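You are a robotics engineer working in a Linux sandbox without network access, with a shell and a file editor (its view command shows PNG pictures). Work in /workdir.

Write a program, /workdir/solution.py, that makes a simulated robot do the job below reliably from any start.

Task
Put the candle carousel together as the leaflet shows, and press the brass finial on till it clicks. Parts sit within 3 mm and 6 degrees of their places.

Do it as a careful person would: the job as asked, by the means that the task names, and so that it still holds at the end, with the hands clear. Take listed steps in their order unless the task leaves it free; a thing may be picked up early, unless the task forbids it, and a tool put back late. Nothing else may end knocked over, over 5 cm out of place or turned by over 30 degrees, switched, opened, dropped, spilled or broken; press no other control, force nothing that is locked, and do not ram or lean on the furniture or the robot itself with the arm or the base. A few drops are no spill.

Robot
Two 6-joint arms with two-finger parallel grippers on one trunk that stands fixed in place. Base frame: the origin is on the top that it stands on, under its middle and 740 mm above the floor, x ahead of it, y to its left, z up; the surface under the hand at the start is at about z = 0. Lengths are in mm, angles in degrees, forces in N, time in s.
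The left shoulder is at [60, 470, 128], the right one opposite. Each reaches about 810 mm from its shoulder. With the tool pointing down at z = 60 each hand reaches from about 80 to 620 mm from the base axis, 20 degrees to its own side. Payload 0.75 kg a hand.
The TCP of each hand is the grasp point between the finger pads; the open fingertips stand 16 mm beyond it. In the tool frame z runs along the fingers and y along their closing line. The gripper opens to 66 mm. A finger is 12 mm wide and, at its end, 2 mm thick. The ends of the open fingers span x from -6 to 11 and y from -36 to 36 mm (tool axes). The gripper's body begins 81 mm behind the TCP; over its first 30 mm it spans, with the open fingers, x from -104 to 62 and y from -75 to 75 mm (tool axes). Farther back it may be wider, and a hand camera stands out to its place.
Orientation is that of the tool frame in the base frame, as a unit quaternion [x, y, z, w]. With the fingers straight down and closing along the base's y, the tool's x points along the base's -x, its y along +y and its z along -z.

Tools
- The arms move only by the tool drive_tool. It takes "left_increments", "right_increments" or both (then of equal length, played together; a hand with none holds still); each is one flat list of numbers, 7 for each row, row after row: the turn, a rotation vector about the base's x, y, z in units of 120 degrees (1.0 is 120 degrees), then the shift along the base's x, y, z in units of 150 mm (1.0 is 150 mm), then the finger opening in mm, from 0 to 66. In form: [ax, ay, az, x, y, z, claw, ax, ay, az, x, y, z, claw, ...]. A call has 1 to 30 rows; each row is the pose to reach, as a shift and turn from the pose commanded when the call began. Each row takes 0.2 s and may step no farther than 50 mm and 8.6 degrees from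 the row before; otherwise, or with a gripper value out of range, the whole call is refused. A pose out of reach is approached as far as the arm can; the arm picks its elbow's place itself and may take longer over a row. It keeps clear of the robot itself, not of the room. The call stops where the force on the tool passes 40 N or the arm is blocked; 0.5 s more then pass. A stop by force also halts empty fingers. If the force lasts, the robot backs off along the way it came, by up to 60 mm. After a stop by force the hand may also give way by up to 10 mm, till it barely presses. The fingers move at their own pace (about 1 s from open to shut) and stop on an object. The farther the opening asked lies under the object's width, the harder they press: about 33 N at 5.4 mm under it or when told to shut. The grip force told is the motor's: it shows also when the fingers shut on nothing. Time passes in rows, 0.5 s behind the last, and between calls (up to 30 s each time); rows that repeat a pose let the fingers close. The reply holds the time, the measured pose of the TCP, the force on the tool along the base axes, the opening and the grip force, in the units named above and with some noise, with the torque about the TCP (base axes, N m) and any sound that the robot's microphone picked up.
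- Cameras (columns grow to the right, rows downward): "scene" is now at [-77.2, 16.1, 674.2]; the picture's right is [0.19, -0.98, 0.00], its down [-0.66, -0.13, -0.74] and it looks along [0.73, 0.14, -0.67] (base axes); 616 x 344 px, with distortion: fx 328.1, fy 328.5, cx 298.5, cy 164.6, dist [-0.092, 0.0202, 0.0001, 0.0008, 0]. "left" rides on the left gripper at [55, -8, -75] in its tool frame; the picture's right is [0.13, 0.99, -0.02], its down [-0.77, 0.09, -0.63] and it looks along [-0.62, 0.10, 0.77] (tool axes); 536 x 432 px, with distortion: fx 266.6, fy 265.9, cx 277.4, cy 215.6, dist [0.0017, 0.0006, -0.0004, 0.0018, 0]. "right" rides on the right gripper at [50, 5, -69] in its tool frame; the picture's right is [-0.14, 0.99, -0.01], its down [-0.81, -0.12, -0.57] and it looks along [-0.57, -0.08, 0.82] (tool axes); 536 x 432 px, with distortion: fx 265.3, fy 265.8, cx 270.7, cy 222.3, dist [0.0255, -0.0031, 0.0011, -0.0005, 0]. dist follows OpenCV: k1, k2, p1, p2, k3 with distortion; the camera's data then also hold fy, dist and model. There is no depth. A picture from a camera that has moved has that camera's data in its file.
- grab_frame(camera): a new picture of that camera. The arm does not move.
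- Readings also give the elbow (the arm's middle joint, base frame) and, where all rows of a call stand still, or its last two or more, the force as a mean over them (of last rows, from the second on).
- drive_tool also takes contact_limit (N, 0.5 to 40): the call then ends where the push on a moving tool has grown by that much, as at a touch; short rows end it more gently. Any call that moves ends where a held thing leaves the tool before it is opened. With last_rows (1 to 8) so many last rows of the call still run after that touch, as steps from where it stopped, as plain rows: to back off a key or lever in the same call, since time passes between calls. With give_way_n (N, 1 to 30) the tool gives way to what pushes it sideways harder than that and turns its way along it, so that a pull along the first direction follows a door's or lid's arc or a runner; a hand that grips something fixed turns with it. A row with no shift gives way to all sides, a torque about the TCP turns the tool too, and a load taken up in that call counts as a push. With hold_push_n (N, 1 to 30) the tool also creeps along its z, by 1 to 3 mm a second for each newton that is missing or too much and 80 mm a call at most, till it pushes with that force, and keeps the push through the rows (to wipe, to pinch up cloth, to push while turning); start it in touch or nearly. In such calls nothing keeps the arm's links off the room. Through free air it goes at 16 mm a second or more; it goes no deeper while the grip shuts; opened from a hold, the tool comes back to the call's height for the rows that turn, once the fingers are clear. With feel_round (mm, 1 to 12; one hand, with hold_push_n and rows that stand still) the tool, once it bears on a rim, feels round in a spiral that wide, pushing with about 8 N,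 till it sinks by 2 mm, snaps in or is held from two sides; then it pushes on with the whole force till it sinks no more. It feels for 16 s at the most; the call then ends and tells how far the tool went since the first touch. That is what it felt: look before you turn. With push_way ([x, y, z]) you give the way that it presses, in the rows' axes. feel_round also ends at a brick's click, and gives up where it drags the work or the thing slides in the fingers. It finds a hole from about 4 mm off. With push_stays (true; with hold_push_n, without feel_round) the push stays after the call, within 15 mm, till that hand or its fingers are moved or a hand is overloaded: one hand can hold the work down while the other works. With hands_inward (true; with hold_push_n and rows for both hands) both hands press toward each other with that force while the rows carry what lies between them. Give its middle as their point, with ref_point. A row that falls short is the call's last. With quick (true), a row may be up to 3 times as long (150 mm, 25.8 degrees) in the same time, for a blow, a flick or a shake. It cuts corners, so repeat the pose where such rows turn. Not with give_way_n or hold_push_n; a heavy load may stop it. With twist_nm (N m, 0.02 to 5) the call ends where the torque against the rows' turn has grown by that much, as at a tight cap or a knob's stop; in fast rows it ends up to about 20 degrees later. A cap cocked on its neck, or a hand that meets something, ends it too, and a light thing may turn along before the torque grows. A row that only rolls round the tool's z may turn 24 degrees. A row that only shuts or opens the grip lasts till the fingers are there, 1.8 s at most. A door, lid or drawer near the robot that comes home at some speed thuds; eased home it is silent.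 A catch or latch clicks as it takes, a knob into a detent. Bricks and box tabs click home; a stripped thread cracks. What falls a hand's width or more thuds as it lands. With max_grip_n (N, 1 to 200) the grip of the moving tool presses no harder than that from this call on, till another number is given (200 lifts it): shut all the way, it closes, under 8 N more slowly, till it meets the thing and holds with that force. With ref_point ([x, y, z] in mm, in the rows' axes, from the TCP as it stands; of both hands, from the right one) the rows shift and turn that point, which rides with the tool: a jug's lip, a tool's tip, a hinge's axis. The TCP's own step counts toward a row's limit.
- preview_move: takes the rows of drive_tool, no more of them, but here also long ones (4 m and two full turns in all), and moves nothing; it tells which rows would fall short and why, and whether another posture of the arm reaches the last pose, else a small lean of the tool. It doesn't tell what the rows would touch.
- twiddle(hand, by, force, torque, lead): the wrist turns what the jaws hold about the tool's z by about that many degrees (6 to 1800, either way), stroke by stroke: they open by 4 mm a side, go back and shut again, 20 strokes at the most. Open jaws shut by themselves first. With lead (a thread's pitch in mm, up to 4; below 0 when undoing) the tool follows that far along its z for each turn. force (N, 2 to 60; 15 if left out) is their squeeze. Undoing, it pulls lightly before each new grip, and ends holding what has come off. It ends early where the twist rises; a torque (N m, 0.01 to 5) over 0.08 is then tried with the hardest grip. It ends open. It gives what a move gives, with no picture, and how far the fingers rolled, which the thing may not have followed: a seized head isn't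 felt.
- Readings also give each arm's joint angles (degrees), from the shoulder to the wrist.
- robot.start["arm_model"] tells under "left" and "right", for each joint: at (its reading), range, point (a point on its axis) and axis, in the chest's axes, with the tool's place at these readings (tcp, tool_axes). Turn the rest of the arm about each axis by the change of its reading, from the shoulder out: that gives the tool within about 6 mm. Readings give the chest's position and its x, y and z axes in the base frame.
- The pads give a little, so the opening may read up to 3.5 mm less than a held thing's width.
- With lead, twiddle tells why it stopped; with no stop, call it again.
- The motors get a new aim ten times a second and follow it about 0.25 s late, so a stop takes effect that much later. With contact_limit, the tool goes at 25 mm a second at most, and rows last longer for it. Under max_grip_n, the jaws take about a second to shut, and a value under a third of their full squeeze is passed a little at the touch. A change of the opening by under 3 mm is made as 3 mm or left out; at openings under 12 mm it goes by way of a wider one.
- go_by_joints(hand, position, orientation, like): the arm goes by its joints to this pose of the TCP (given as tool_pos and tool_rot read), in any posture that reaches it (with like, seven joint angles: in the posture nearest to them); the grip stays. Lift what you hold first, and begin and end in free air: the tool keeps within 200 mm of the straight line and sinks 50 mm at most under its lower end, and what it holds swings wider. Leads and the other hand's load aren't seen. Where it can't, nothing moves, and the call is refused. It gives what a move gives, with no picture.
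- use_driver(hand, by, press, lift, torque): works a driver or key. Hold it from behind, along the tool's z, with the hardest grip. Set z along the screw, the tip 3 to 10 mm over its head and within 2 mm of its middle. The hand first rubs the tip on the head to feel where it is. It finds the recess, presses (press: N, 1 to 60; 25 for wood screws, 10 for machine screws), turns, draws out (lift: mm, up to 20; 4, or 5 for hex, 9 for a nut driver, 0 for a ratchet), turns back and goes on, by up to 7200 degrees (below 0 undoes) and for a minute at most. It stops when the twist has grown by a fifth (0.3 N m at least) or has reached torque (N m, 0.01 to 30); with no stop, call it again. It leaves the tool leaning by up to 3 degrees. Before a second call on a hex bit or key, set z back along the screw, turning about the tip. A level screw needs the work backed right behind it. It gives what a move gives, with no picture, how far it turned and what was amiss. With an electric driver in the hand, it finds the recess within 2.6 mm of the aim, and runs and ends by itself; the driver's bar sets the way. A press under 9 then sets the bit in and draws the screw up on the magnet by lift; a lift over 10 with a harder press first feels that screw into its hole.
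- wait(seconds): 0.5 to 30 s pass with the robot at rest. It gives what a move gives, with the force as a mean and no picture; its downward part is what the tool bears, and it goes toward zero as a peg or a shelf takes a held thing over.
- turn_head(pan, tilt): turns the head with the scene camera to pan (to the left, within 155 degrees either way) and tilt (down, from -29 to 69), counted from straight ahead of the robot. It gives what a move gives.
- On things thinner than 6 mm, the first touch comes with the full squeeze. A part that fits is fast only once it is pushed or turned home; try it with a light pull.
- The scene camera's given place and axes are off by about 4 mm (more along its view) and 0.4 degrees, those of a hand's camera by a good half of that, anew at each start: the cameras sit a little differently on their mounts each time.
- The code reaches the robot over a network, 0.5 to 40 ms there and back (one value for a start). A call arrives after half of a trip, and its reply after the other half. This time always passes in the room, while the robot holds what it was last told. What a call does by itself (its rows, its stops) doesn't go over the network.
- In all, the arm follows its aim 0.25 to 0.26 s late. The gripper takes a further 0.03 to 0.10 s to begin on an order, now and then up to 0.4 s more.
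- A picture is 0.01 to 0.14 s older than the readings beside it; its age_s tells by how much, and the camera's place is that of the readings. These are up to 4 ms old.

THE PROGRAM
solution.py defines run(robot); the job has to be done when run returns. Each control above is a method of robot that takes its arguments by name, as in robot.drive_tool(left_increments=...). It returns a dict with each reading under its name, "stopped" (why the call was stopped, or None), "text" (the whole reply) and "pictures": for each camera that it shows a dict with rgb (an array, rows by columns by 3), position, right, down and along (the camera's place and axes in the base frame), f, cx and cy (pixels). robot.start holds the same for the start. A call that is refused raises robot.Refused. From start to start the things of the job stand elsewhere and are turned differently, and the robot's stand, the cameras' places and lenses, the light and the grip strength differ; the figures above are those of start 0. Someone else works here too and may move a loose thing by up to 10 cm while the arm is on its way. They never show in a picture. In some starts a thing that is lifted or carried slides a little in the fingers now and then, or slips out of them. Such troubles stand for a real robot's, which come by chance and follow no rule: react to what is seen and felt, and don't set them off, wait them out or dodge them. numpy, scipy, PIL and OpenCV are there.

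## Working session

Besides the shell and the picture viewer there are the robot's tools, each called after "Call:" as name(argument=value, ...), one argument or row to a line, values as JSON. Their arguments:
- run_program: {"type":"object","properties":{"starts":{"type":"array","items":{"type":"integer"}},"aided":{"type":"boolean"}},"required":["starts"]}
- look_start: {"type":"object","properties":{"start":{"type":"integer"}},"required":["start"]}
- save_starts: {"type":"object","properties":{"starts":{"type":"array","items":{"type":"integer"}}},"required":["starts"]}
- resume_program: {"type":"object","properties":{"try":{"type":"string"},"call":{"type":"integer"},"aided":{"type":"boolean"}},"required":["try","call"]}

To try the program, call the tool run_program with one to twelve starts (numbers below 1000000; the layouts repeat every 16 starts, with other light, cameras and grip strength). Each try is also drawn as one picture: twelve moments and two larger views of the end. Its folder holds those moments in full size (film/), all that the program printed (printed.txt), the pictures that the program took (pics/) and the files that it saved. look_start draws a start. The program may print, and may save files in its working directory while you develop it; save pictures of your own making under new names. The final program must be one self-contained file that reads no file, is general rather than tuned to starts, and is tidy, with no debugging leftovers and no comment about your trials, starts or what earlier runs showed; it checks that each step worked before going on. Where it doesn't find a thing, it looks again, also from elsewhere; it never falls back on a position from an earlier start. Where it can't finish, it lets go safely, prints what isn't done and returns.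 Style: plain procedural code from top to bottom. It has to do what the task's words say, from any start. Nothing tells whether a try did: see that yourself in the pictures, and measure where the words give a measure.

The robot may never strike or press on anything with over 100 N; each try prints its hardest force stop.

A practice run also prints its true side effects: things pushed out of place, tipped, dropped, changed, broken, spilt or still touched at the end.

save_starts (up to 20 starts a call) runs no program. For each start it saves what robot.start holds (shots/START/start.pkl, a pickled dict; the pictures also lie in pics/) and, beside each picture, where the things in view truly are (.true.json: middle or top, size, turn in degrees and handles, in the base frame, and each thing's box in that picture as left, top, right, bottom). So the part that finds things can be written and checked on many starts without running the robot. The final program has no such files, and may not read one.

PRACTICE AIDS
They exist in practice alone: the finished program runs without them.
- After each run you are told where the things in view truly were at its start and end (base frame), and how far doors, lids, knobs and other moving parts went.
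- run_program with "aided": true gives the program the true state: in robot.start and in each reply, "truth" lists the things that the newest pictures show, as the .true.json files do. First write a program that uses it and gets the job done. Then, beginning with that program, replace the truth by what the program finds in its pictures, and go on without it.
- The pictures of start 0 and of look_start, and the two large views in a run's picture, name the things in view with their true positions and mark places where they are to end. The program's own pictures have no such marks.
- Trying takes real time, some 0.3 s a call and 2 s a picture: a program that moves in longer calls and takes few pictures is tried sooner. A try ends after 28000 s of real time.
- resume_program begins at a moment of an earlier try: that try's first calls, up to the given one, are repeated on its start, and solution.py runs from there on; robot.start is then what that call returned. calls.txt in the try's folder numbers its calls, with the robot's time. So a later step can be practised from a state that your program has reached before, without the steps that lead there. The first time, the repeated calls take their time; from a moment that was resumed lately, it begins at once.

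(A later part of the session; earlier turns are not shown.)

```bash
cd /workdir/dev/src && cat 10_* 20_* 25_* 30_*
```

```text
"""Puts the candle carousel together in the leaflet's order and presses the finial home."""
import re
from contextlib import suppress
from itertools import islice, product
from types import SimpleNamespace as Record

import cv2
import numpy as np
from scipy.spatial import ConvexHull, cKDTree
from scipy.spatial.transform import Rotation

# ---------------------------------------------------------------- poses

X, Y, Z = np.eye(3)
DEG = np.pi / 180
norm, inverse = np.linalg.norm, np.linalg.inv


def unit(v):
    v = np.asarray(v, float)
    return v / (norm(v, axis=-1, keepdims=True) + 1e-12)


def wrap(degrees, period=360):
    return (degrees + period / 2) % period - period / 2


def heading(v):
    return np.arctan2(v[..., 1], v[..., 0]) / DEG


def angle(a, b):
    return np.arccos(np.clip((unit(a) * unit(b)).sum(-1), -1, 1)) / DEG


def shift(v):
    T = np.zeros((*np.shape(v)[:-1], 4, 4)) + np.eye(4)
    T[..., :3, 3] = v
    return T


def twist(d):
    """Poses from shifts (mm) and rotation vectors (radians)."""
    d = np.array(d, float)
    T = shift(d[..., :3])
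    T[..., :3, :3] = Rotation.from_rotvec(d[..., 3:].reshape(-1, 3)).as_matrix().reshape(*d.shape[:-1], 3, 3)
    return T


def untwist(T):
    return np.r_[T[:3, 3], Rotation.from_matrix(T[:3, :3]).as_rotvec()]


def turn(axis, degrees):
    x, y, z = axis
    K = np.array([[0, -z, y, 0], [z, 0, -x, 0], [-y, x, 0, 0], [0, 0, 0, 0]])
    a = np.asarray(degrees, float)[..., None, None] * DEG
    return np.eye(4) + np.sin(a) * K + (1 - np.cos(a)) * (K @ K)


def apply(T, points):
    """One point, or rows of points, carried by one pose or by many."""
    if np.ndim(points) == 1:
        return T[..., :3, :3] @ points + T[..., :3, 3]
    return points @ T[..., :3, :3].swapaxes(-1, -2) + T[..., None, :3, 3]


def some(rows, count):
    """So many of the rows, evenly picked."""
    return rows[np.linspace(0, len(rows) - 1, count).round().astype(int)]


def adjoint(T):
    """Carries a small twist from the frame T to the frame that T is given in."""
    x, y, z = T[:3, 3]
    A = np.zeros((6, 6))
    A[:3, :3] = A[3:, 3:] = T[:3, :3]
    A[:3, 3:] = np.array([[0, -z, y], [z, 0, -x], [-y, x, 0]]) @ T[:3, :3]
    return A


# ---------------------------------------------------------------- building blocks of shapes

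OUTLINE, CREASE, INNER, HOLE = range(4)
GREEN, ORANGE, RED, WALNUT, WHITE, BRASS, WOOD, GREY = range(8)  # the most telling colour first
COMPASS = unit([d for d in product((-1, 0, 1), repeat=3) if any(d)])


def edge_rows(point, along, first, second, outward, kind, colour):
    """Edge samples: place, tangent (as long as the sample), both faces' normals, outward way, kind, colour."""
    columns = [c.reshape(-1, 3) for c in np.broadcast_arrays(point, along, first, second, outward)]
    return np.hstack(columns + [np.tile([kind, colour], (len(columns[0]), 1))])


def line(a, b, first, second, outward, kind, colour):
    count = max(1, round(norm(b - a, axis=-1).max() / 2))
    return np.vstack([edge_rows(a + (b - a) * (i + 0.5) / count, (b - a) / count, first, second, outward, kind, colour)
                      for i in range(count)])


def spokes(count, phase=0.0):
    a = (np.arange(count) + phase) * 2 * np.pi / count
    return np.c_[np.cos(a), np.sin(a), 0 * a]


def lathe(profile, colour, at=(0, 0, 0)):
    """A turned piece from its (radius, height) profile, bottom to top. A piece is (edges, convex solids)."""
    profile = np.array([(0, profile[0][1]), *profile, (0, profile[-1][1])], float)
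    steps = np.diff(profile, axis=0)
    normals = unit(np.c_[steps[:, 1], -steps[:, 0]])
    edges, solids = [], []
    for (r, z), a, b in zip(profile[1:], normals, normals[1:]):
        bend = np.arctan2(a[0] * b[1] - a[1] * b[0], a @ b) / DEG
        if bend > 0 or bend < -50:
            out = spokes(max(24, round(r) * 3))
            first, second = out * a[0] + Z * a[1], out * b[0] + Z * b[1]
            kind = CREASE if bend > 50 else OUTLINE if bend > 0 else INNER
            edges.append(edge_rows(at + out * r + Z * z, np.cross(Z, out) * 2 * np.pi * r / len(out),
                                   first, second, unit(first + second), kind, colour))
    for (r0, z0), (r1, z1), n in zip(profile[1:], profile[2:], normals[1:]):
        if z1 > z0 + 0.3:
            out = spokes(120 if r0 > 20 else 32)
            first, second = (spokes(len(out), phase) * n[0] + Z * n[1] for phase in (-0.5, 0.5))
            edges.append(line(at + out * r0 + Z * z0, at + out * r1 + Z * z1, first, second, unit(first + second),
                              OUTLINE, colour))
            out = spokes(32 if r0 > 20 else 12)
            solids.append((at + np.vstack([out * r0 + Z * z0, out * r1 + Z * z1]), colour))
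    return np.vstack(edges), solids


def loft(bottom, top, colour):
    """A convex piece between two outlines that run anticlockwise as seen from the top."""
    bottom, top = np.array(bottom, float), np.array(top, float)
    sides = unit(np.cross(np.roll(bottom, -1, 0) - bottom, top - bottom))
    up = unit(np.cross(top, np.roll(top, -1, 0)).sum(0))
    edges = []
    for i, after in enumerate(sides):
        side = sides[i - 1]
        edges += [line(top[i - 1], top[i], up, side, unit(side + up), CREASE, colour),
                  line(bottom[i - 1], bottom[i], -up, side, unit(side - up), CREASE, colour),
                  line(bottom[i], top[i], side, after, unit(side + after), CREASE if side @ after < 0.5 else OUTLINE,
                       colour)]
    return np.vstack(edges), [(np.vstack([bottom, top]), colour)]


def prism(corners, low, high, colour, T=np.eye(4)):
    return loft(*(apply(T, np.array([(x, y, z) for x, y in corners])) for z in (low, high)), colour)


def box(xs, ys, zs, colour, T=np.eye(4)):
    return prism([(xs[0], ys[0]), (xs[1], ys[0]), (xs[1], ys[1]), (xs[0], ys[1])], *zs, colour, T)


def hole(radius, at, facing=Z):
    out = spokes(20)
    return edge_rows(at + out * radius, np.cross(Z, out) * radius * np.pi / 10, facing, facing, out, HOLE, GREY), []


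def square_hole(half, T):
    corners, outward = apply(T, spokes(4, 0.5) * half * 2 ** 0.5), spokes(4) @ T[:3, :3].T
    return line(np.roll(corners, 1, 0), corners, T[:3, 2], T[:3, 2], outward, HOLE, GREY), []


def surface(corners, normals, offsets, pitch):
    """Points all over a convex solid."""
    ticks = [np.linspace(a, b, int((b - a) / pitch) + 2) for a, b in zip(corners.min(0), corners.max(0))]
    points = np.stack(np.meshgrid(*ticks), -1).reshape(-1, 3)
    points = points[abs((points @ normals.T - offsets).max(1)) < pitch / 2]
    for _ in range(3):
        beyond = points @ normals.T - offsets
        points = points - normals[beyond.argmax(1)] * beyond.max(1)[:, None]
    return points


def shape(*pieces, pitch=3.0):
    """Joins pieces: edge samples for the cameras, bounding planes for lines of sight, a skin for clearances."""
    edges = np.vstack([piece[0] for piece in pieces])
    solids, colours = zip(*(solid for piece in pieces for solid in piece[1]))
    faces = [np.vstack([unit(np.unique(ConvexHull(s).equations[:, :3].round(5) + 0.0, axis=0)), COMPASS])
             for s in solids]
    normals = np.array([np.resize(f, (max(map(len, faces)), 3)) for f in faces])
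    offsets = np.array([(s @ n.T).max(0) for s, n in zip(solids, normals)])
    centres = np.array([(s.max(0) + s.min(0)) / 2 for s in solids])
    radii = np.array([norm(s - c, axis=1).max() for s, c in zip(solids, centres)])
    for n, offset in zip(normals, offsets):
        for a, b in ((0.2, -0.02), (-0.02, 0.2)):
            edges = edges[((edges[:, :3] + a * edges[:, 6:9] + b * edges[:, 9:12]) @ n.T - offset).max(1) > 0]
    skins = [surface(*solid, pitch) for solid in zip(solids, normals, offsets)]
    skin, paint = np.vstack(skins), np.repeat(colours, [len(s) for s in skins])
    apart = np.unique((skin * 1.3 / pitch).round(), axis=0, return_index=True)[1]
    middle = skin[apart].mean(0)
    return Record(point=edges[:, :3], along=edges[:, 3:6], first=edges[:, 6:9], second=edges[:, 9:12],
                  outward=edges[:, 12:15], kind=edges[:, 15].astype(int), colour=edges[:, 16].astype(int),
                  normals=normals, offsets=offsets, centres=centres, radii=radii, corners=np.vstack(solids),
                  skin=skin[apart], paint=paint[apart], middle=middle, radius=norm(skin - middle, axis=1).max(),
                  aspects=None)


def outside(form, points):
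    """How far points lie outside a shape; below zero they are inside."""
    return (np.einsum("kpc,nc->nkp", form.normals, points) - form.offsets).max(2).min(1)


# ---------------------------------------------------------------- the things of the job, at their nominal size

def base_shape():
    cup = [(12.9, 24), (12.9, 26.2), (9.5, 28.2), (9.5, 37.1), (10.5, 39.2)]
    return shape(lathe([(102, 0), (105, 3), (105, 11), (101.9, 11.2), (101.9, 24)], WALNUT),
                 lathe([(11.9, 24), (11.9, 26.2)], BRASS), lathe([(4, 26.2), (4, 40), (2.7, 44.1)], GREY),
                 *(lathe(cup, BRASS, at) for at in spokes(4) * 86.1),
                 *(hole(8.27, at + Z * 39.2) for at in spokes(4) * 86.1),
                 *(hole(5.38, at + Z * 24) for at in spokes(4, 0.5) * 66.55))


def spindle_shape():
    return shape(lathe([(47, 0), (47, 11.6)], WHITE), lathe([(10.8, 11.6), (10.8, 21.7), (4.8, 29.7)], WOOD),
                 lathe([(4.8, 29.7), (4.8, 124), (3.35, 124), (3.35, 150.5), (1.5, 152)], BRASS),
                 hole(4.3, X * 30.5 + Z * 11.6), hole(4.3, Z * 11.6 - X * 30.5), hole(4.2, 0 * Z, -Z))


def toadstool_shape():
    return shape(lathe([(3.45, 0), (4.05, 1), (4.05, 9.4), (9.2, 9.4), (9.2, 15), (7.3, 37)], WHITE),
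                 lathe([(13.9, 37), (13.9, 40.2), (12.6, 43.7), (8.9, 49.2), (1.3, 53)], ORANGE))


def tree_shape():
    return shape(lathe([(3.3, 0), (4, 1), (4, 9.5), (8, 9.5), (8, 12.6), (4.1, 13.8), (4.1, 19.5)], WOOD),
                 lathe([(13, 19.5), (13, 22.4), (8.2, 35.6), (10.5, 35.6), (5.2, 49.7), (7.5, 49.7), (0.7, 70)], GREEN))


def pillar_shape():
    half = [(3.7, 0), (5, 1.8), (5, 12), (8.95, 12), (8.95, 20.1), (7, 23), (8.45, 27.7), (6.6, 35.7)]
    return shape(lathe([*half, (8.7, 64.5), *((r, 129 - z) for r, z in half[::-1])], WOOD))


def candle_shape():
    return shape(lathe([(6, 0), (7.05, 1.2), (7.05, 63.1), (3.1, 70.5)], RED))


def cross_shape():
    end = [(75.7, -11), (79, -7.7), (79, 7.7), (75.7, 11)]
    return shape(*(prism(end + [(-x, -y) for x, y in end], 0, 7.7, RED, turn(Z, a)) for a in (0, 90)),
                 *(hole(radius, at + Z * z, facing) for z, facing in ((0, -Z), (7.7, Z))
                   for radius, at in zip((6.2, 5.8, 5.8, 5.8, 5.8), (0 * Z, *spokes(4) * 66.55))))


def hub_shape():
    return shape(lathe([(26.5, 0), (26.5, 15.7)], RED), hole(3.7, Z * 15.7), hole(3.7, 0 * Z, -Z),
                 *(square_hole(3.37, turn(Z, a) @ shift([17.7, 0, 15.7])) for a in range(0, 360, 60)))


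def vane_shape():
    side = [(52.5, 7.7), (73.9, 23.1), (82, 24.2), (94, 23), (99.7, 15.5)]
    return shape(box((-4.3, 53.9), (-5.72, 5.72), (0, 11.55), WOOD), box((-2.84, 2.84), (-2.84, 2.84), (-14.1, 0), WOOD),
                 prism([(x, -y) for x, y in side] + side[::-1], -1.16, 1.16, WOOD, shift(Z * 5.6) @ turn(X, 29.2)))


def finial_shape():
    return shape(lathe([(9.3, 0), (9.3, 8.3), (5.9, 15.2), (9.3, 19.4), (10.7, 25.6), (9.35, 31.2), (5.3, 35.2),
                        (1, 37.2)], BRASS), hole(4, 0 * Z, -Z))


def tray_shape(xs, ys, *fittings):
    rims = [box(span, ys, (8.3, 12), WOOD) for span in ((xs[0], xs[0] + 4), (xs[1] - 4, xs[1]))]
    rims += [box(xs, span, (8.3, 12), WOOD) for span in ((ys[0], ys[0] + 4), (ys[1] - 4, ys[1]))]
    return shape(box(xs, ys, (0, 8), WOOD), *rims, *fittings, pitch=4)


def pillar_tray_shape():
    return tray_shape((-34, 269), (-39.3, 219.5), *(box((x - 12, x + 12), (-26, 206), (8.3, 21), WOOD) for x in (0, 65)),
                      *(box((130, 250), (y - 3.8, y + 3.8), (8.3, 18), WOOD) for y in (122, 182)))


def vane_tray_shape():
    return tray_shape((-129.5, 171.5), (-91.7, 165),
                      *(box((x + a, x + b), (-83.5, 83.5), (8.3, 25.8), WOOD)
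                        for x in (0, 145) for a, b in ((-10, 10), (-51.7, -44.2))),
                      *(box((x - 12, x + 12), (123, 147), (8.3, 18), WOOD) for x in (-95, -30)),
                      *(hole(4.3, np.array([x, 135, 18])) for x in (-95, -30)))


def leaflet_shape():
    return shape(box((-189, 0), (-211, 211), (0, 2), WHITE), box((-3, 0), (-211, 211), (2, 300), WHITE, turn(Y, -30)),
                 *(prism([(-182, 2), (-4, 2), (-126, 211)], -1, 1, WHITE, shift(Y * y) @ turn(X, 90))
                   for y in (-125, 125)), pitch=10)


def fingers_shape():
    """The outline of the wide open fingers, as the hand's own camera sees it."""
    pieces, facing = [], unit([0.6, 0, -0.8])
    for side in (1, -1):
        a, b, c, d, e = corners = np.array([(-21.49, 38.58, -40), (-1.26, 32.87, 15.61), (8.61, 32.87, 15.61),
                                            (8.61, 35.1, 15.61), (14.66, 48.78, -15)]) * [1, side, 1]
        edges = [line(*ends, facing, facing, outward, CREASE, GREY)
                 for ends, outward in (((a, b), -Y * side), ((b, c), -Y * side), ((d, e), X))]
        pieces.append((np.vstack(edges), [((corners + corners.mean(0)) / 2, GREY)]))
    return shape(*pieces)


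SHAPES = {"base": base_shape, "pillar tray": pillar_tray_shape, "vane tray": vane_tray_shape, "leaflet": leaflet_shape,
          "spindle": spindle_shape, "toadstool": toadstool_shape, "tree": tree_shape, "pillar": pillar_shape,
          "candle": candle_shape, "cross": cross_shape, "hub": hub_shape, "vane": vane_shape, "finial": finial_shape,
          "fingers": fingers_shape}
FIXED_SIZE = ("leaflet", "fingers")
FURNITURE = ("base", "pillar tray", "vane tray", "leaflet")
STEPS = (("spindle", 1), ("tree", 1), ("toadstool", 1), ("pillar", 4), ("candle", 4), ("cross", 1), ("hub", 1),
         ("vane", 6), ("finial", 1))

# The ways in which things can rest on a flat top.
RESTS = {name: turn(Y, tilts) for name, tilts in (
    ("spindle", (0, 107)), ("toadstool", (0, 80, 152)), ("tree", (0, 100)), ("pillar", (0, 90)), ("candle", (0, 90)),
    ("hub", (0, 90)), ("finial", (87, 0)), *((name, (0,)) for name in ("cross", *FURNITURE)))}
RESTS["vane"] = turn(Y, (10, 0, -15, 0, 0, 0)) @ turn(X, (-29, 0, -20, 165, -133, 40))
STEADY = {name: [1] if name in ("toadstool", "tree", "pillar") else [0, 1] if name in ("candle", "finial") else [0]
          for name in RESTS}  # the ones in which a part may be laid down

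# Where each part belongs: what carries it, its poses there, and how far it slides in.
CUPS = spokes(4) * 86.1 + Z * 26.2
FIGURE_HOLES = ("spindle", shift([(30.5, 0, 2.2), (-30.5, 0, 2.2)]), 9.4)
HOMES = {"spindle": ("base", shift([Z * 26.2]), 17.9), "toadstool": FIGURE_HOLES, "tree": FIGURE_HOLES,
         "pillar": ("base", shift(spokes(4, 0.5) * 66.55 + Z * 12), 12),
         "candle": ("base", shift(CUPS), 13),
         "cross": ("base", shift([Z * 129]) @ turn(Z, 45), 49.2), "hub": ("spindle", shift([Z * 124]), 28),
         "vane": ("hub", turn(Z, range(0, 360, 60)) @ shift([17.7, 0, 15.7]), 14.1),
         "finial": ("spindle", shift([Z * 140]), 12)}
FIGURE_BLOCKS = ("vane tray", shift([(-95, 135, 8.6), (-30, 135, 8.6)]), 9.4)
RACKS = {"toadstool": FIGURE_BLOCKS, "tree": FIGURE_BLOCKS,
         "pillar": ("pillar tray", shift([(0, 60 * k, 9) for k in range(4)]), 12),
         "candle": ("pillar tray", shift([(65, 60 * k, 8) for k in range(4)]), 13),
         "vane": ("vane tray", shift([(x, 62 * k, 26) for x in (0, 145) for k in (-1, 0, 1)]) @ turn(Z, 180), 14.1)}


# ---------------------------------------------------------------- the arms' kinematics

SHOULDERS = {"left": np.array([60.0, 470, 128]), "right": np.array([60.0, -470, 128])}
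UPPER_ARM, FOREARM, HAND = np.array([59.55, 0, 300]), 300.0, 199.8
JOINTS = ((0 * Z, Z), (0 * Z, Y), (UPPER_ARM, Y), (FOREARM * Z, Z), (0 * Z, Y), (HAND * Z, Z))
LOWEST, HIGHEST = np.array([-110, -70, 27, -163, -93, -163]), np.array([110, 61, 160, 163, 115, 163])


def frames(arm, joints):
    """The frames behind the six joints; the last one is the tool's. Takes any number of postures."""
    joints = np.asarray(joints, float)
    T, chain = shift(SHOULDERS[arm.name]), []
    for j, (reach, axis) in enumerate(JOINTS):
        T = T @ shift(reach) @ turn(axis, joints[..., j])
        chain.append(T)
    return np.stack(chain, -3)


def solve(arm, tool, bend=1):
    """Joint angles for tool poses, with the wrist bent to the given side; NaN where out of reach."""
    R = tool[..., :3, :3]
    x, y, z = np.moveaxis(tool[..., :3, 3] - R[..., 2] * HAND - SHOULDERS[arm.name], -1, 0)
    upper, crank = norm(UPPER_ARM), np.arctan2(UPPER_ARM[0], UPPER_ARM[2])
    cosine = (x * x + y * y + z * z - upper ** 2 - FOREARM ** 2) / (2 * upper * FOREARM)
    elbow = np.arccos(np.where(abs(cosine) <= 1, cosine, np.nan))
    lean = np.arctan2(np.hypot(x, y), z) - np.arctan2(FOREARM * np.sin(elbow), upper + FOREARM * cosine)
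    joints = np.stack([np.arctan2(y, x), lean - crank, elbow + crank, 0 * x, 0 * x, 0 * x], -1) / DEG
    M = frames(arm, joints)[..., 2, :3, :3].swapaxes(-1, -2) @ R
    joints[..., 3] = np.arctan2(bend * M[..., 1, 2], bend * M[..., 0, 2]) / DEG
    joints[..., 4] = bend * np.arccos(np.clip(M[..., 2, 2], -1, 1)) / DEG
    joints[..., 5] = np.arctan2(bend * M[..., 2, 1], -bend * M[..., 2, 0]) / DEG
    return joints


def tool_at(arm, joints):
    """Where the tool truly is in the room at these postures."""
    return arm.parent.pose @ frames(arm, joints)[..., -1, :, :] @ arm.hand.pose


def joints_for(arm, tools, bend):
    """The postures that truly bring the tool to these poses in the room."""
    return solve(arm, inverse(arm.parent.pose) @ tools @ inverse(arm.hand.pose), bend)


def levers(arm, joints, point):
    """How a point on the hand shifts and turns with each joint, per radian."""
    chain = frames(arm, joints)
    axes = np.einsum("...jab,jb->...ja", chain[..., :3, :3], [axis for _, axis in JOINTS])
    return np.concatenate([np.cross(axes, point[..., None, :] - chain[..., :3, 3]), axes], -1).swapaxes(-1, -2)


def leeway(joints):
    """How far postures are from the joints' ends and from a straight wrist, in degrees."""
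    room = np.minimum(np.minimum(joints - LOWEST, HIGHEST - joints).min(-1), abs(joints[..., 4]) - 12)
    return np.nan_to_num(room, nan=-99)


def pointing(course, tilt, roll=0):
    """Tool orientation: tilted from straight down toward the course, then rolled about the fingers."""
    return turn(Z, course) @ turn(Y, 180 - tilt) @ turn(Z, roll)


# ---------------------------------------------------------------- the arms' bulk, as balls (x, y, z, radius)

def balls(radius, xs, ys, zs):
    """Balls whose middles fill the given spans."""
    ticks = [np.linspace(a, b, int(np.ceil((b - a) / radius)) + 1) for a, b in (xs, ys, zs)]
    return np.array([(*middle, radius) for middle in product(*ticks)])


def finger_balls():
    """One finger, with its pad's tip at y = 0."""
    layers = []
    for z in (14.3, 12, 9, 5.5, 1, -4, -10, -17, -25, -35, -46, -62):
        low, high, inner, outer = (np.interp(-z, (-15.6, 15, 30, 46, 60), side) for side in (
            (-2, -13.5, -19.5, -26, -21), (9.5, 17, 22, 32, 24), (0, 3.1, 4.6, 6, 6), (2, 17, 24, 28, 28)))
        r = (outer - inner) / 2
        layers.append(balls(r * 1.1, (low + r, high - r), (inner + r * 1.1,) * 2, (z, z)))
    return np.vstack(layers)


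FINGER = finger_balls()
GRIPPER = np.vstack([balls(13, (-9, 12), (-66, 66), (-89, -89)), balls(12.5, (30, 51), (0, 0), (-84, -84)),
                     balls(20, (-45, -2), (0, 0), (-117, -117)), balls(25, (-94, -72), (-4, 4), (-122, -116)),
                     balls(36, (0, 0), (0, 0), (-170, -150))])
LINKS = ((1, np.array([(*(UPPER_ARM * share + Y * y), 27) for share in np.linspace(0.3, 1, 8) for y in (-31, 0, 31)])),
         (2, np.vstack([[(0, side * np.interp(z, (45, 200), (33, 5)), z, 28) for z in range(30, 200, 30) for side in (-1, 1)],
                        balls(32, (18, 18), (0, 0), (30, 180)), balls(38, (0, 0), (0, 0), (200, 300))])))


def visible_hand(gap):
    """The gripper with its fingers and its cameras, in the tool's frame."""
    finger = FINGER + [0, gap / 2, 0, 0]
    return np.vstack([finger, finger * [1, -1, 1, 1], GRIPPER])


def hand_balls(gap):
    """The same with the cleft between the fingers' roots filled, as things jam there."""
    return np.vstack([visible_hand(gap), balls(12, (-11, 16), (-gap / 2, gap / 2), (-64, -50))])


def carried(T, bulk):
    middles = apply(T, bulk[..., :3])
    return np.concatenate([middles, np.broadcast_to(bulk[..., 3:], (*middles.shape[:-1], 1))], -1)


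def arm_balls(arm, joints, hand):
    """The whole arm in the room, for any number of postures, with the given balls at its tool."""
    chain = arm.parent.pose @ frames(arm, joints)
    return np.concatenate([carried(chain[..., j, :, :], bulk) for j, bulk in ((5, hand), *LINKS)], -2)
```

```bash
cd /workdir/dev/src && cat 40_* 50_*
```

```text
# ---------------------------------------------------------------- where everything is
# One Kalman filter holds the kit's size and six errors for each thing: the parts, the table, the arms' joints,
# the cameras and the places from which the last pictures were taken. A thing's pose is given in its parent's frame.

SLOTS, KEPT_VIEWS = 52, 16
HEAD = np.array([-77.0, 0, 674])


def new_thing(world, name, parent=None, pose=np.eye(4), mm=0.0, degrees=0.0):
    first = 1 + 6 * len(world.things)
    thing = Record(name=name, slot=slice(first, first + 6), shape=world.shapes.get(name), known=False,
                   seat=None, setbacks=0, misses=0)
    world.things.append(thing)
    put(world, thing, parent, pose, mm, degrees)
    return thing


def errors(mm, degrees):
    return np.r_[np.ones(3) * mm, np.ones(3) * degrees * DEG]


def put(world, thing, parent, pose, mm=0.0, degrees=0.0):
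    """Forgets what was known of a thing's pose and starts anew."""
    thing.parent, thing.pose = parent, pose
    world.spread[thing.slot] = world.spread[:, thing.slot] = 0
    world.spread[thing.slot, thing.slot] = np.diag(errors(mm, degrees) ** 2)


def place_of(thing):
    return thing.pose if thing.parent is None else place_of(thing.parent) @ thing.pose


def middle_of(thing):
    return apply(place_of(thing), thing.shape.middle)


def posture(arm):
    return arm.reading + arm.offsets


def leverage(world, thing):
    """How each error in the filter moves a thing in the room."""
    J = np.zeros((6, len(world.spread)))
    while thing is not None:
        if thing.name in SHOULDERS:
            J[:, thing.slot] = levers(thing, posture(thing), 0 * Z)
        else:
            J[:, thing.slot] = adjoint(place_of(thing))
        thing = thing.parent
    return J


def attach(world, thing, parent):
    """Lets a thing ride with another parent from where it is."""
    T = place_of(thing)
    F = adjoint(inverse(T)) @ (leverage(world, thing) - leverage(world, parent))
    world.spread[thing.slot] = F @ world.spread
    world.spread[:, thing.slot] = world.spread @ F.T
    thing.parent, thing.pose = parent, T if parent is None else inverse(place_of(parent)) @ T


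def loosen(world, thing, mm, degrees, pivot=None):
    """Allows that a thing has shifted and turned (room's axes), about its middle or the given point."""
    A = adjoint(inverse(place_of(thing)) @ shift(middle_of(thing) if pivot is None else pivot))
    world.spread[thing.slot, thing.slot] += A * errors(mm, degrees) ** 2 @ A.T


def correct(world, change):
    """Takes the estimated errors out of the size and the poses."""
    world.size *= 1 + change[0]
    for name, form in world.shapes.items():
        if name not in FIXED_SIZE:
            for field in ("point", "offsets", "centres", "radii", "corners", "skin", "middle", "radius"):
                setattr(form, field, getattr(form, field) * (1 + change[0]))
    for thing, step in zip(world.things, twist(change[1:].reshape(-1, 6))):
        if thing.name in SHOULDERS:
            thing.offsets = thing.offsets + change[thing.slot] / DEG
            thing.pose = frames(thing, posture(thing))[-1]
        else:
            thing.pose = thing.pose @ step


def tool_reading(reply, name):
    return twist([*reply[name + "_tool_pos"], *Rotation.from_quat(reply[name + "_tool_rot"]).as_rotvec()])


def camera_reading(picture):
    axes = np.array([picture["right"], picture["down"], picture["along"]]).T
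    return twist([*picture["position"], *Rotation.from_matrix(axes).as_rotvec()])


def take_readings(world, reply):
    """Listens, and follows the arms. A hand's small error of its own fades and comes anew as the arm travels."""
    world.reply = reply  # DEV
    world.clicked |= bool(re.search("heard.*(snap|click)", reply["text"]))
    for arm in world.arms:
        joints = np.delete(reply[arm.name + "_joint angles"], 2) * arm.signs
        finer = solve(arm, tool_reading(reply, arm.name), 1 if joints[4] > 0 else -1)
        if abs(finer - joints).max() < 1:
            joints = finer
        kept, slot = np.exp(-norm(joints - arm.reading) / 60), arm.hand.slot
        arm.reading, arm.gap = joints, reply[arm.name + "_finger_gap"]
        arm.pose = frames(arm, posture(arm))[-1]
        arm.hand.pose = twist(untwist(arm.hand.pose) * kept)
        world.spread[slot] *= kept
        world.spread[:, slot] *= kept
        world.spread[slot, slot] += np.diag(errors(0.3, 0.1) ** 2) * (1 - kept ** 2)


def new_world(robot, seed):
    world = Record(robot=robot, shapes={name: make() for name, make in SHAPES.items()}, size=1.0, things=[], arms=[],
                   spread=np.zeros((1 + 6 * SLOTS,) * 2), views=[], table_edges=[], clicked=False,
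                   random=np.random.default_rng(seed))
    world.spread[0, 0] = 0.045 ** 2
    world.table = new_thing(world, "table", mm=(0, 0, 8), degrees=(0.05, 0.05, 0))
    world.head = new_thing(world, "head", None, shift(HEAD), 4, 0.4)
    reply = robot.wait(seconds=0.5)
    for name, signs in (("left", (-1, 1, 1, -1, 1, -1)), ("right", (1,) * 6)):
        foot = new_thing(world, "foot", mm=(5, 3, 2.5), degrees=(0.3, 0.3, 0))
        arm = new_thing(world, name, foot, mm=np.array([0.8, 0.35, 0.35]) * DEG, degrees=2.3)
        arm.signs, arm.reading, arm.offsets, arm.load = np.array(signs), np.zeros(6), np.zeros(6), None
        arm.lags, arm.claw = np.zeros((2, 6)), 66.0
        arm.hand = new_thing(world, "hand", arm)
        arm.lens = Record(picture=robot.grab_frame(camera=name)["pictures"][name])
        mount = inverse(tool_reading(reply, name)) @ camera_reading(arm.lens.picture)
        arm.camera = new_thing(world, "camera", arm.hand, mount, 2.5, 0.3)
        arm.fingers = new_thing(world, "fingers", arm.hand)
        world.arms.append(arm)
    world.parts = [new_thing(world, name, world.table) for name, count in STEPS for _ in range(count)]
    world.bodies = [new_thing(world, name, world.table) for name in FURNITURE] + world.parts
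    take_readings(world, reply)
    for arm in world.arms:
        arm.aim = arm.reading
    return world


def forget(world, body):
    """Marks a thing as lost; its last known place is kept as a hint for the search."""
    attach(world, body, world.table)
    body.known, body.seat = False, None


def named(world, name):
    return [body for body in world.bodies if body.name == name]


def fitted(world, *names):
    """The parts of these names, or of any, that are in their places."""
    return [part for part in world.parts if part.seat and (part.name in names or not names)]


def seat_pose(seat):
    return place_of(seat.carrier) @ seat.pose


def seats(world, name, table):
    """The places for a kind of part, from HOMES or RACKS, at the kit's size."""
    if name not in table:
        return []
    carrier, poses, depth = table[name]
    return [Record(carrier=body, pose=shift(pose[:3, 3] * (world.size - 1)) @ pose, depth=depth * world.size)
            for body in named(world, carrier) if body.known for pose in poses]


# ---------------------------------------------------------------- fitting shapes to the edges in pictures

OPPONENT = np.array([[1 / 3, 1 / 3, 1 / 3], [0.8, -0.8, 0], [0.45, 0.45, -0.9]], np.float32)


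def blur(image, sigma):
    return cv2.GaussianBlur(image, (0, 0), sigma)


def read_at(image, pixels, how=cv2.INTER_LINEAR):
    return cv2.remap(image, pixels.astype(np.float32), None, how)


def new_view(world, picture, arm):
    """Keeps a picture, with the place it was taken from as a thing in the filter."""
    view = world.views.pop(0) if len(world.views) == KEPT_VIEWS else new_thing(world, "view")
    world.views.append(view)
    if arm is None:
        put(world, view, world.head, shift(-HEAD) @ camera_reading(picture), 1, 0.1)
    else:
        put(world, view, arm.camera, np.eye(4), 0.1, 0.03)
    attach(world, view, world.table)
    view.picture, view.arm, view.colours = picture, arm, {}
    view.robot = carried(inverse(place_of(view)), np.vstack([arm_balls(a, posture(a), visible_hand(a.gap)) for a in world.arms]))
    return developed(view)


def developed(view):
    """Adds to a view its light and its edges."""
    rgb = np.asarray(view.picture["rgb"], np.float32) / 255
    view.light = blur(rgb ** 2.2, 0.6) @ OPPONENT.T
    tone = blur(rgb, 0.8) @ OPPONENT.T
    dx, dy = (cv2.Sobel(tone, -1, *way, scale=1 / 8) / (tone[..., :1] + 0.1) for way in ((1, 0), (0, 1)))
    xx, yy, xy = ((a * b).sum(2) for a, b in ((dx, dx), (dy, dy), (dx, dy)))
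    view.grain = {0: np.dstack([xx - yy, 2 * xy]) / (xx + yy + 0.02 ** 2)[..., None]}
    return view


def grain(view, sigma):
    """How clearly an edge passes near each pixel, with its normal as a doubled angle."""
    if sigma not in view.grain:
        view.grain[sigma] = blur(view.grain[0], sigma) * np.float32(np.hypot(1, sigma / 2))
    return view.grain[sigma]


def doubled(tangents):
    x, y = np.moveaxis(unit(tangents), -1, 0)
    return np.stack([y * y - x * x, -2 * x * y], -1)


def project(view, points):
    """Pixels of points that are given in the camera's frame."""
    lens, depth = view.picture, np.maximum(points[..., 2], 1e-3)
    k1, k2, p1, p2 = map(float, lens["dist"][:4])
    x, y = np.clip(points[..., 0] / depth, -1.8, 1.8), np.clip(points[..., 1] / depth, -1.4, 1.4)
    r = x * x + y * y
    gain = 1 + r * (k1 + k2 * r) + 2 * (p1 * y + p2 * x)
    return np.stack([lens["f"] * (x * gain + p2 * r) + lens["cx"], lens["fy"] * (y * gain + p1 * r) + lens["cy"]], -1)


def in_picture(view, pixels):
    return ((pixels > 5) & (pixels < np.array(view.picture["rgb"].shape[1::-1]) - 6)).all(-1)


def hidden(form, eye, points, margin=0.0):
    """Which of the points a shape hides from the eye; all in the shape's frame."""
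    rays, centres = points - eye, form.centres - eye
    along, reach = unit(rays) @ centres.T, form.radii + abs(margin)
    i, j = np.nonzero(((centres ** 2).sum(1) - along ** 2 < reach ** 2) & (along - reach < norm(rays, axis=1)[:, None]))
    closing = np.einsum("kpc,kc->kp", form.normals[j], rays[i])
    share = (form.offsets + margin - form.normals @ eye)[j] / np.where(abs(closing) < 1e-9, 1e-9, closing)
    through = np.where(closing < 0, share, 0).max(1, initial=0) < np.where(closing >= 0, share, 1).min(1, initial=1)
    return np.bincount(i[through], minlength=len(points)) > 0


def behind_balls(bulk, points):
    """Which of the points lie behind the balls, as seen from the origin."""
    along = np.clip(unit(points) @ bulk[:, :3].T, 15, norm(points, axis=1)[:, None])
    return (norm(along[..., None] * unit(points)[:, None] - bulk[:, :3], axis=2) < bulk[:, 3] + 0.7).any(1)


def behind_things(world, eye, points, but=()):
    """Which of the points in the room are hidden by known things."""
    lost = np.zeros(len(points), bool)
    for body in world.bodies:
        if body.known and not any(body is other for other in but):
            back = inverse(place_of(body))
            lost |= hidden(body.shape, apply(back, eye), apply(back, points), 0.7)
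    return lost


def outline(form, eye):
    """The edge samples that face the eye or form the silhouette, and which samples do the latter."""
    sight = unit(eye - form.point)
    a, b = (sight * form.first).sum(1), (sight * form.second).sum(1)
    rim = ((a > 0) != (b > 0)) & (form.kind <= CREASE)
    return np.nonzero(rim | ((np.minimum(a, b) > 0.1) & (form.kind > OUTLINE)))[0], rim


def showing(world, view, thing, most=400):
    """The thing's edge samples that should show in a view, about three pixels apart."""
    form, T, camera = thing.shape, place_of(thing), place_of(view)
    M = inverse(camera) @ T
    eye = inverse(M)[:3, 3]
    picks = outline(form, eye)[0]
    pixels = project(view, apply(M, form.point[picks]))
    lengths = norm(project(view, apply(M, form.point[picks] + form.along[picks])) - pixels, axis=1)
    steps = np.minimum(lengths / 3, 1) * in_picture(view, pixels)
    picks = picks[np.diff(np.floor(np.cumsum(steps * min(1, most / (steps.sum() + 1))) + 1e-6), prepend=0) > 0]
    points = form.point[picks] + 0.15 * (form.first[picks] + form.second[picks])
    if thing.name == "fingers":
        return picks
    return picks[~(hidden(form, eye, points) | behind_balls(view.robot, apply(M, points))
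                   | behind_things(world, camera[:3, 3], apply(T, points), [thing]))]


def imaged(view, form, M, picks):
    """Pixels and tangents of edge samples, and how the pixels follow a shift, a turn and growth of the shape."""
    points = form.point[picks]
    pixels = project(view, apply(M, points))
    D = np.stack([project(view, apply(M, points + way * 0.01)) - pixels for way in np.eye(3)], -1) * 100
    J = np.concatenate([D, np.cross(points[:, None], D), D @ points[..., None]], 2)
    return pixels, (D @ form.along[picks, :, None])[..., 0], J


def match_edges(view, form, M, picks, reach):
    """For each sample: how far off the picture's edge lies, how clear it is, and what moves the sample toward it."""
    pixels, tangents, J = imaged(view, form, M, picks)
    along = unit(tangents)
    across = along[:, ::-1] * [1, -1]
    across *= np.sign(np.einsum("ni,nij,nj->n", across, J[..., :3], form.outward[picks]) + 1e-9)[:, None]
    ticks = np.arange(-reach - 1, reach + 1.01, 0.5)
    spots = pixels[:, None] + across[:, None] * ticks[:, None]
    profile = sum(read_at(view.light, spots + along[:, None] * k, cv2.INTER_CUBIC) for k in (-1.2, 0, 1.2))
    slope = profile[:, 2:] - profile[:, :-2]
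    step = norm(slope, axis=2) * np.where((form.kind[picks, None] == HOLE) & (slope[..., 0] < 0), 0.4, 1)
    clarity = np.maximum(0, (read_at(grain(view, 0), spots[:, 2:-2]) * doubled(along)[:, None]).sum(2))
    clarity *= (step[:, 1:-1] >= step[:, :-2]) & (step[:, 1:-1] > step[:, 2:])
    best, rows = (clarity * np.exp(-0.75 * (ticks[2:-2] / reach) ** 2)).argmax(1), np.arange(len(picks))
    a, b, c = (step[rows, best + k] for k in range(3))
    off = ticks[best + 2] + 0.25 * np.clip((a - c) / np.minimum(a - 2 * b + c, -1e-6), -1, 1)
    return off, clarity[rows, best], np.c_[np.einsum("ni,nij->nj", across, J), np.ones(len(picks))]


def nudged(M, d):
    return M @ twist(d[:6]) @ np.diag([1 + d[6]] * 3 + [1])


def rough_fit(world, form, sights, root):
    """Searches the whole range of doubt for the errors that lay the shape on edges."""
    flows = []
    for sight, rows in zip(sights, root):
        picks = some(sight.picks, min(150, len(sight.picks)))
        pixels, tangents, J = imaged(sight.view, form, sight.M, picks)
        flows.append((sight.view, pixels, doubled(tangents), J @ rows[:7]))
    flow = np.vstack([f[3].reshape(-1, root.shape[2]) for f in flows])
    power, ways = np.linalg.eigh(flow.T @ flow * 2 / len(flow))
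    swing, ways = np.sqrt(power[power > 0.1]), ways[:, power > 0.1]
    if swing.max(initial=0) < 1.5:
        return []
    tries = np.vstack([0 * swing, world.random.normal(size=(int(min(4000, 150 * swing.max())), len(swing)))])
    for sigma in (s for s in (6, 6, 3, 3, 3, 1.5, 1.5, 1.5) if s <= max(1.5, swing.max() / 2)):
        errs = tries @ ways.T
        score = sum((read_at(grain(view, sigma), pixels + (J @ errs.T).transpose(2, 0, 1)) * normals).sum((1, 2))
                    for view, pixels, normals, J in flows) * 2 / len(flow) - 0.004 * (errs ** 2).sum(1)
        best = tries[np.argsort(-score)[:20]]
        scatter = world.random.normal(size=(400, len(swing))) * np.minimum(0.5, 0.5 * sigma / swing)
        tries = np.vstack([best, np.repeat(best, 20, 0) + scatter])
    return [ways @ best[0]]


def fine_fit(form, sights, root, z):
    """Draws the shape onto the nearest edges, from the given errors on."""
    for reach in (4, 3, 2, 2):
        found = [match_edges(s.view, form, nudged(s.M, rows @ z), s.picks, reach) for s, rows in zip(sights, root)]
        J = np.vstack([f[2] @ rows for f, rows in zip(found, root)])
        wanted, clarity = np.hstack([f[0] for f in found]) + J @ z, np.hstack([f[1] for f in found])
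        for _ in range(4):
            weight = 2 * clarity / (1 + ((wanted - J @ z) * 4 / reach) ** 2)
            firmness = J.T @ (J * weight[:, None]) + np.eye(len(z))
            z = np.linalg.solve(firmness, J.T @ (weight * wanted))
    hits = clarity * (abs(wanted - J @ z) < 0.9)
    return Record(quality=hits.mean(), count=len(hits), errors=z, firmness=firmness)


def fit(world, thing, views):
    """Lays a thing's shape on the edges in the views. Tells how well it fits; changes nothing."""
    form, T = thing.shape, place_of(thing)
    sights = [Record(view=view, picks=showing(world, view, thing), M=inverse(place_of(view)) @ T) for view in views]
    sights = [sight for sight in sights if len(sight.picks) >= 8]
    if not sights:
        return Record(quality=0.0, count=0)
    H = np.zeros((len(sights), 8, len(world.spread)))
    H[:, :6] = [adjoint(inverse(T)) @ (leverage(world, thing) - leverage(world, sight.view)) for sight in sights]
    H[:, 6, 0] = thing.name not in FIXED_SIZE
    H = H.reshape(-1, len(world.spread))
    misfit = [*errors(0.8, 0.3), 0.02, 0.3] if thing.name in FURNITURE[1:] else [*errors(0.12, 0.1), 0.003, 0.2]
    S = H @ world.spread @ H.T + np.diag(np.tile(misfit, len(sights)) ** 2)
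    root = np.linalg.cholesky(S)
    parts = root.reshape(len(sights), 8, -1)
    starts = [np.zeros(len(S))] + rough_fit(world, form, sights, parts)
    best = max((fine_fit(form, sights, parts, z) for z in starts), key=lambda f: f.quality - 0.002 * f.errors @ f.errors)
    best.gain = np.linalg.solve(root, H @ world.spread).T
    return best


def adopt(world, match):
    """Takes a fit into the filter."""
    world.spread -= match.gain @ (np.eye(len(match.errors)) - inverse(match.firmness)) @ match.gain.T
    world.spread = (world.spread + world.spread.T) / 2
    correct(world, match.gain @ match.errors)
```

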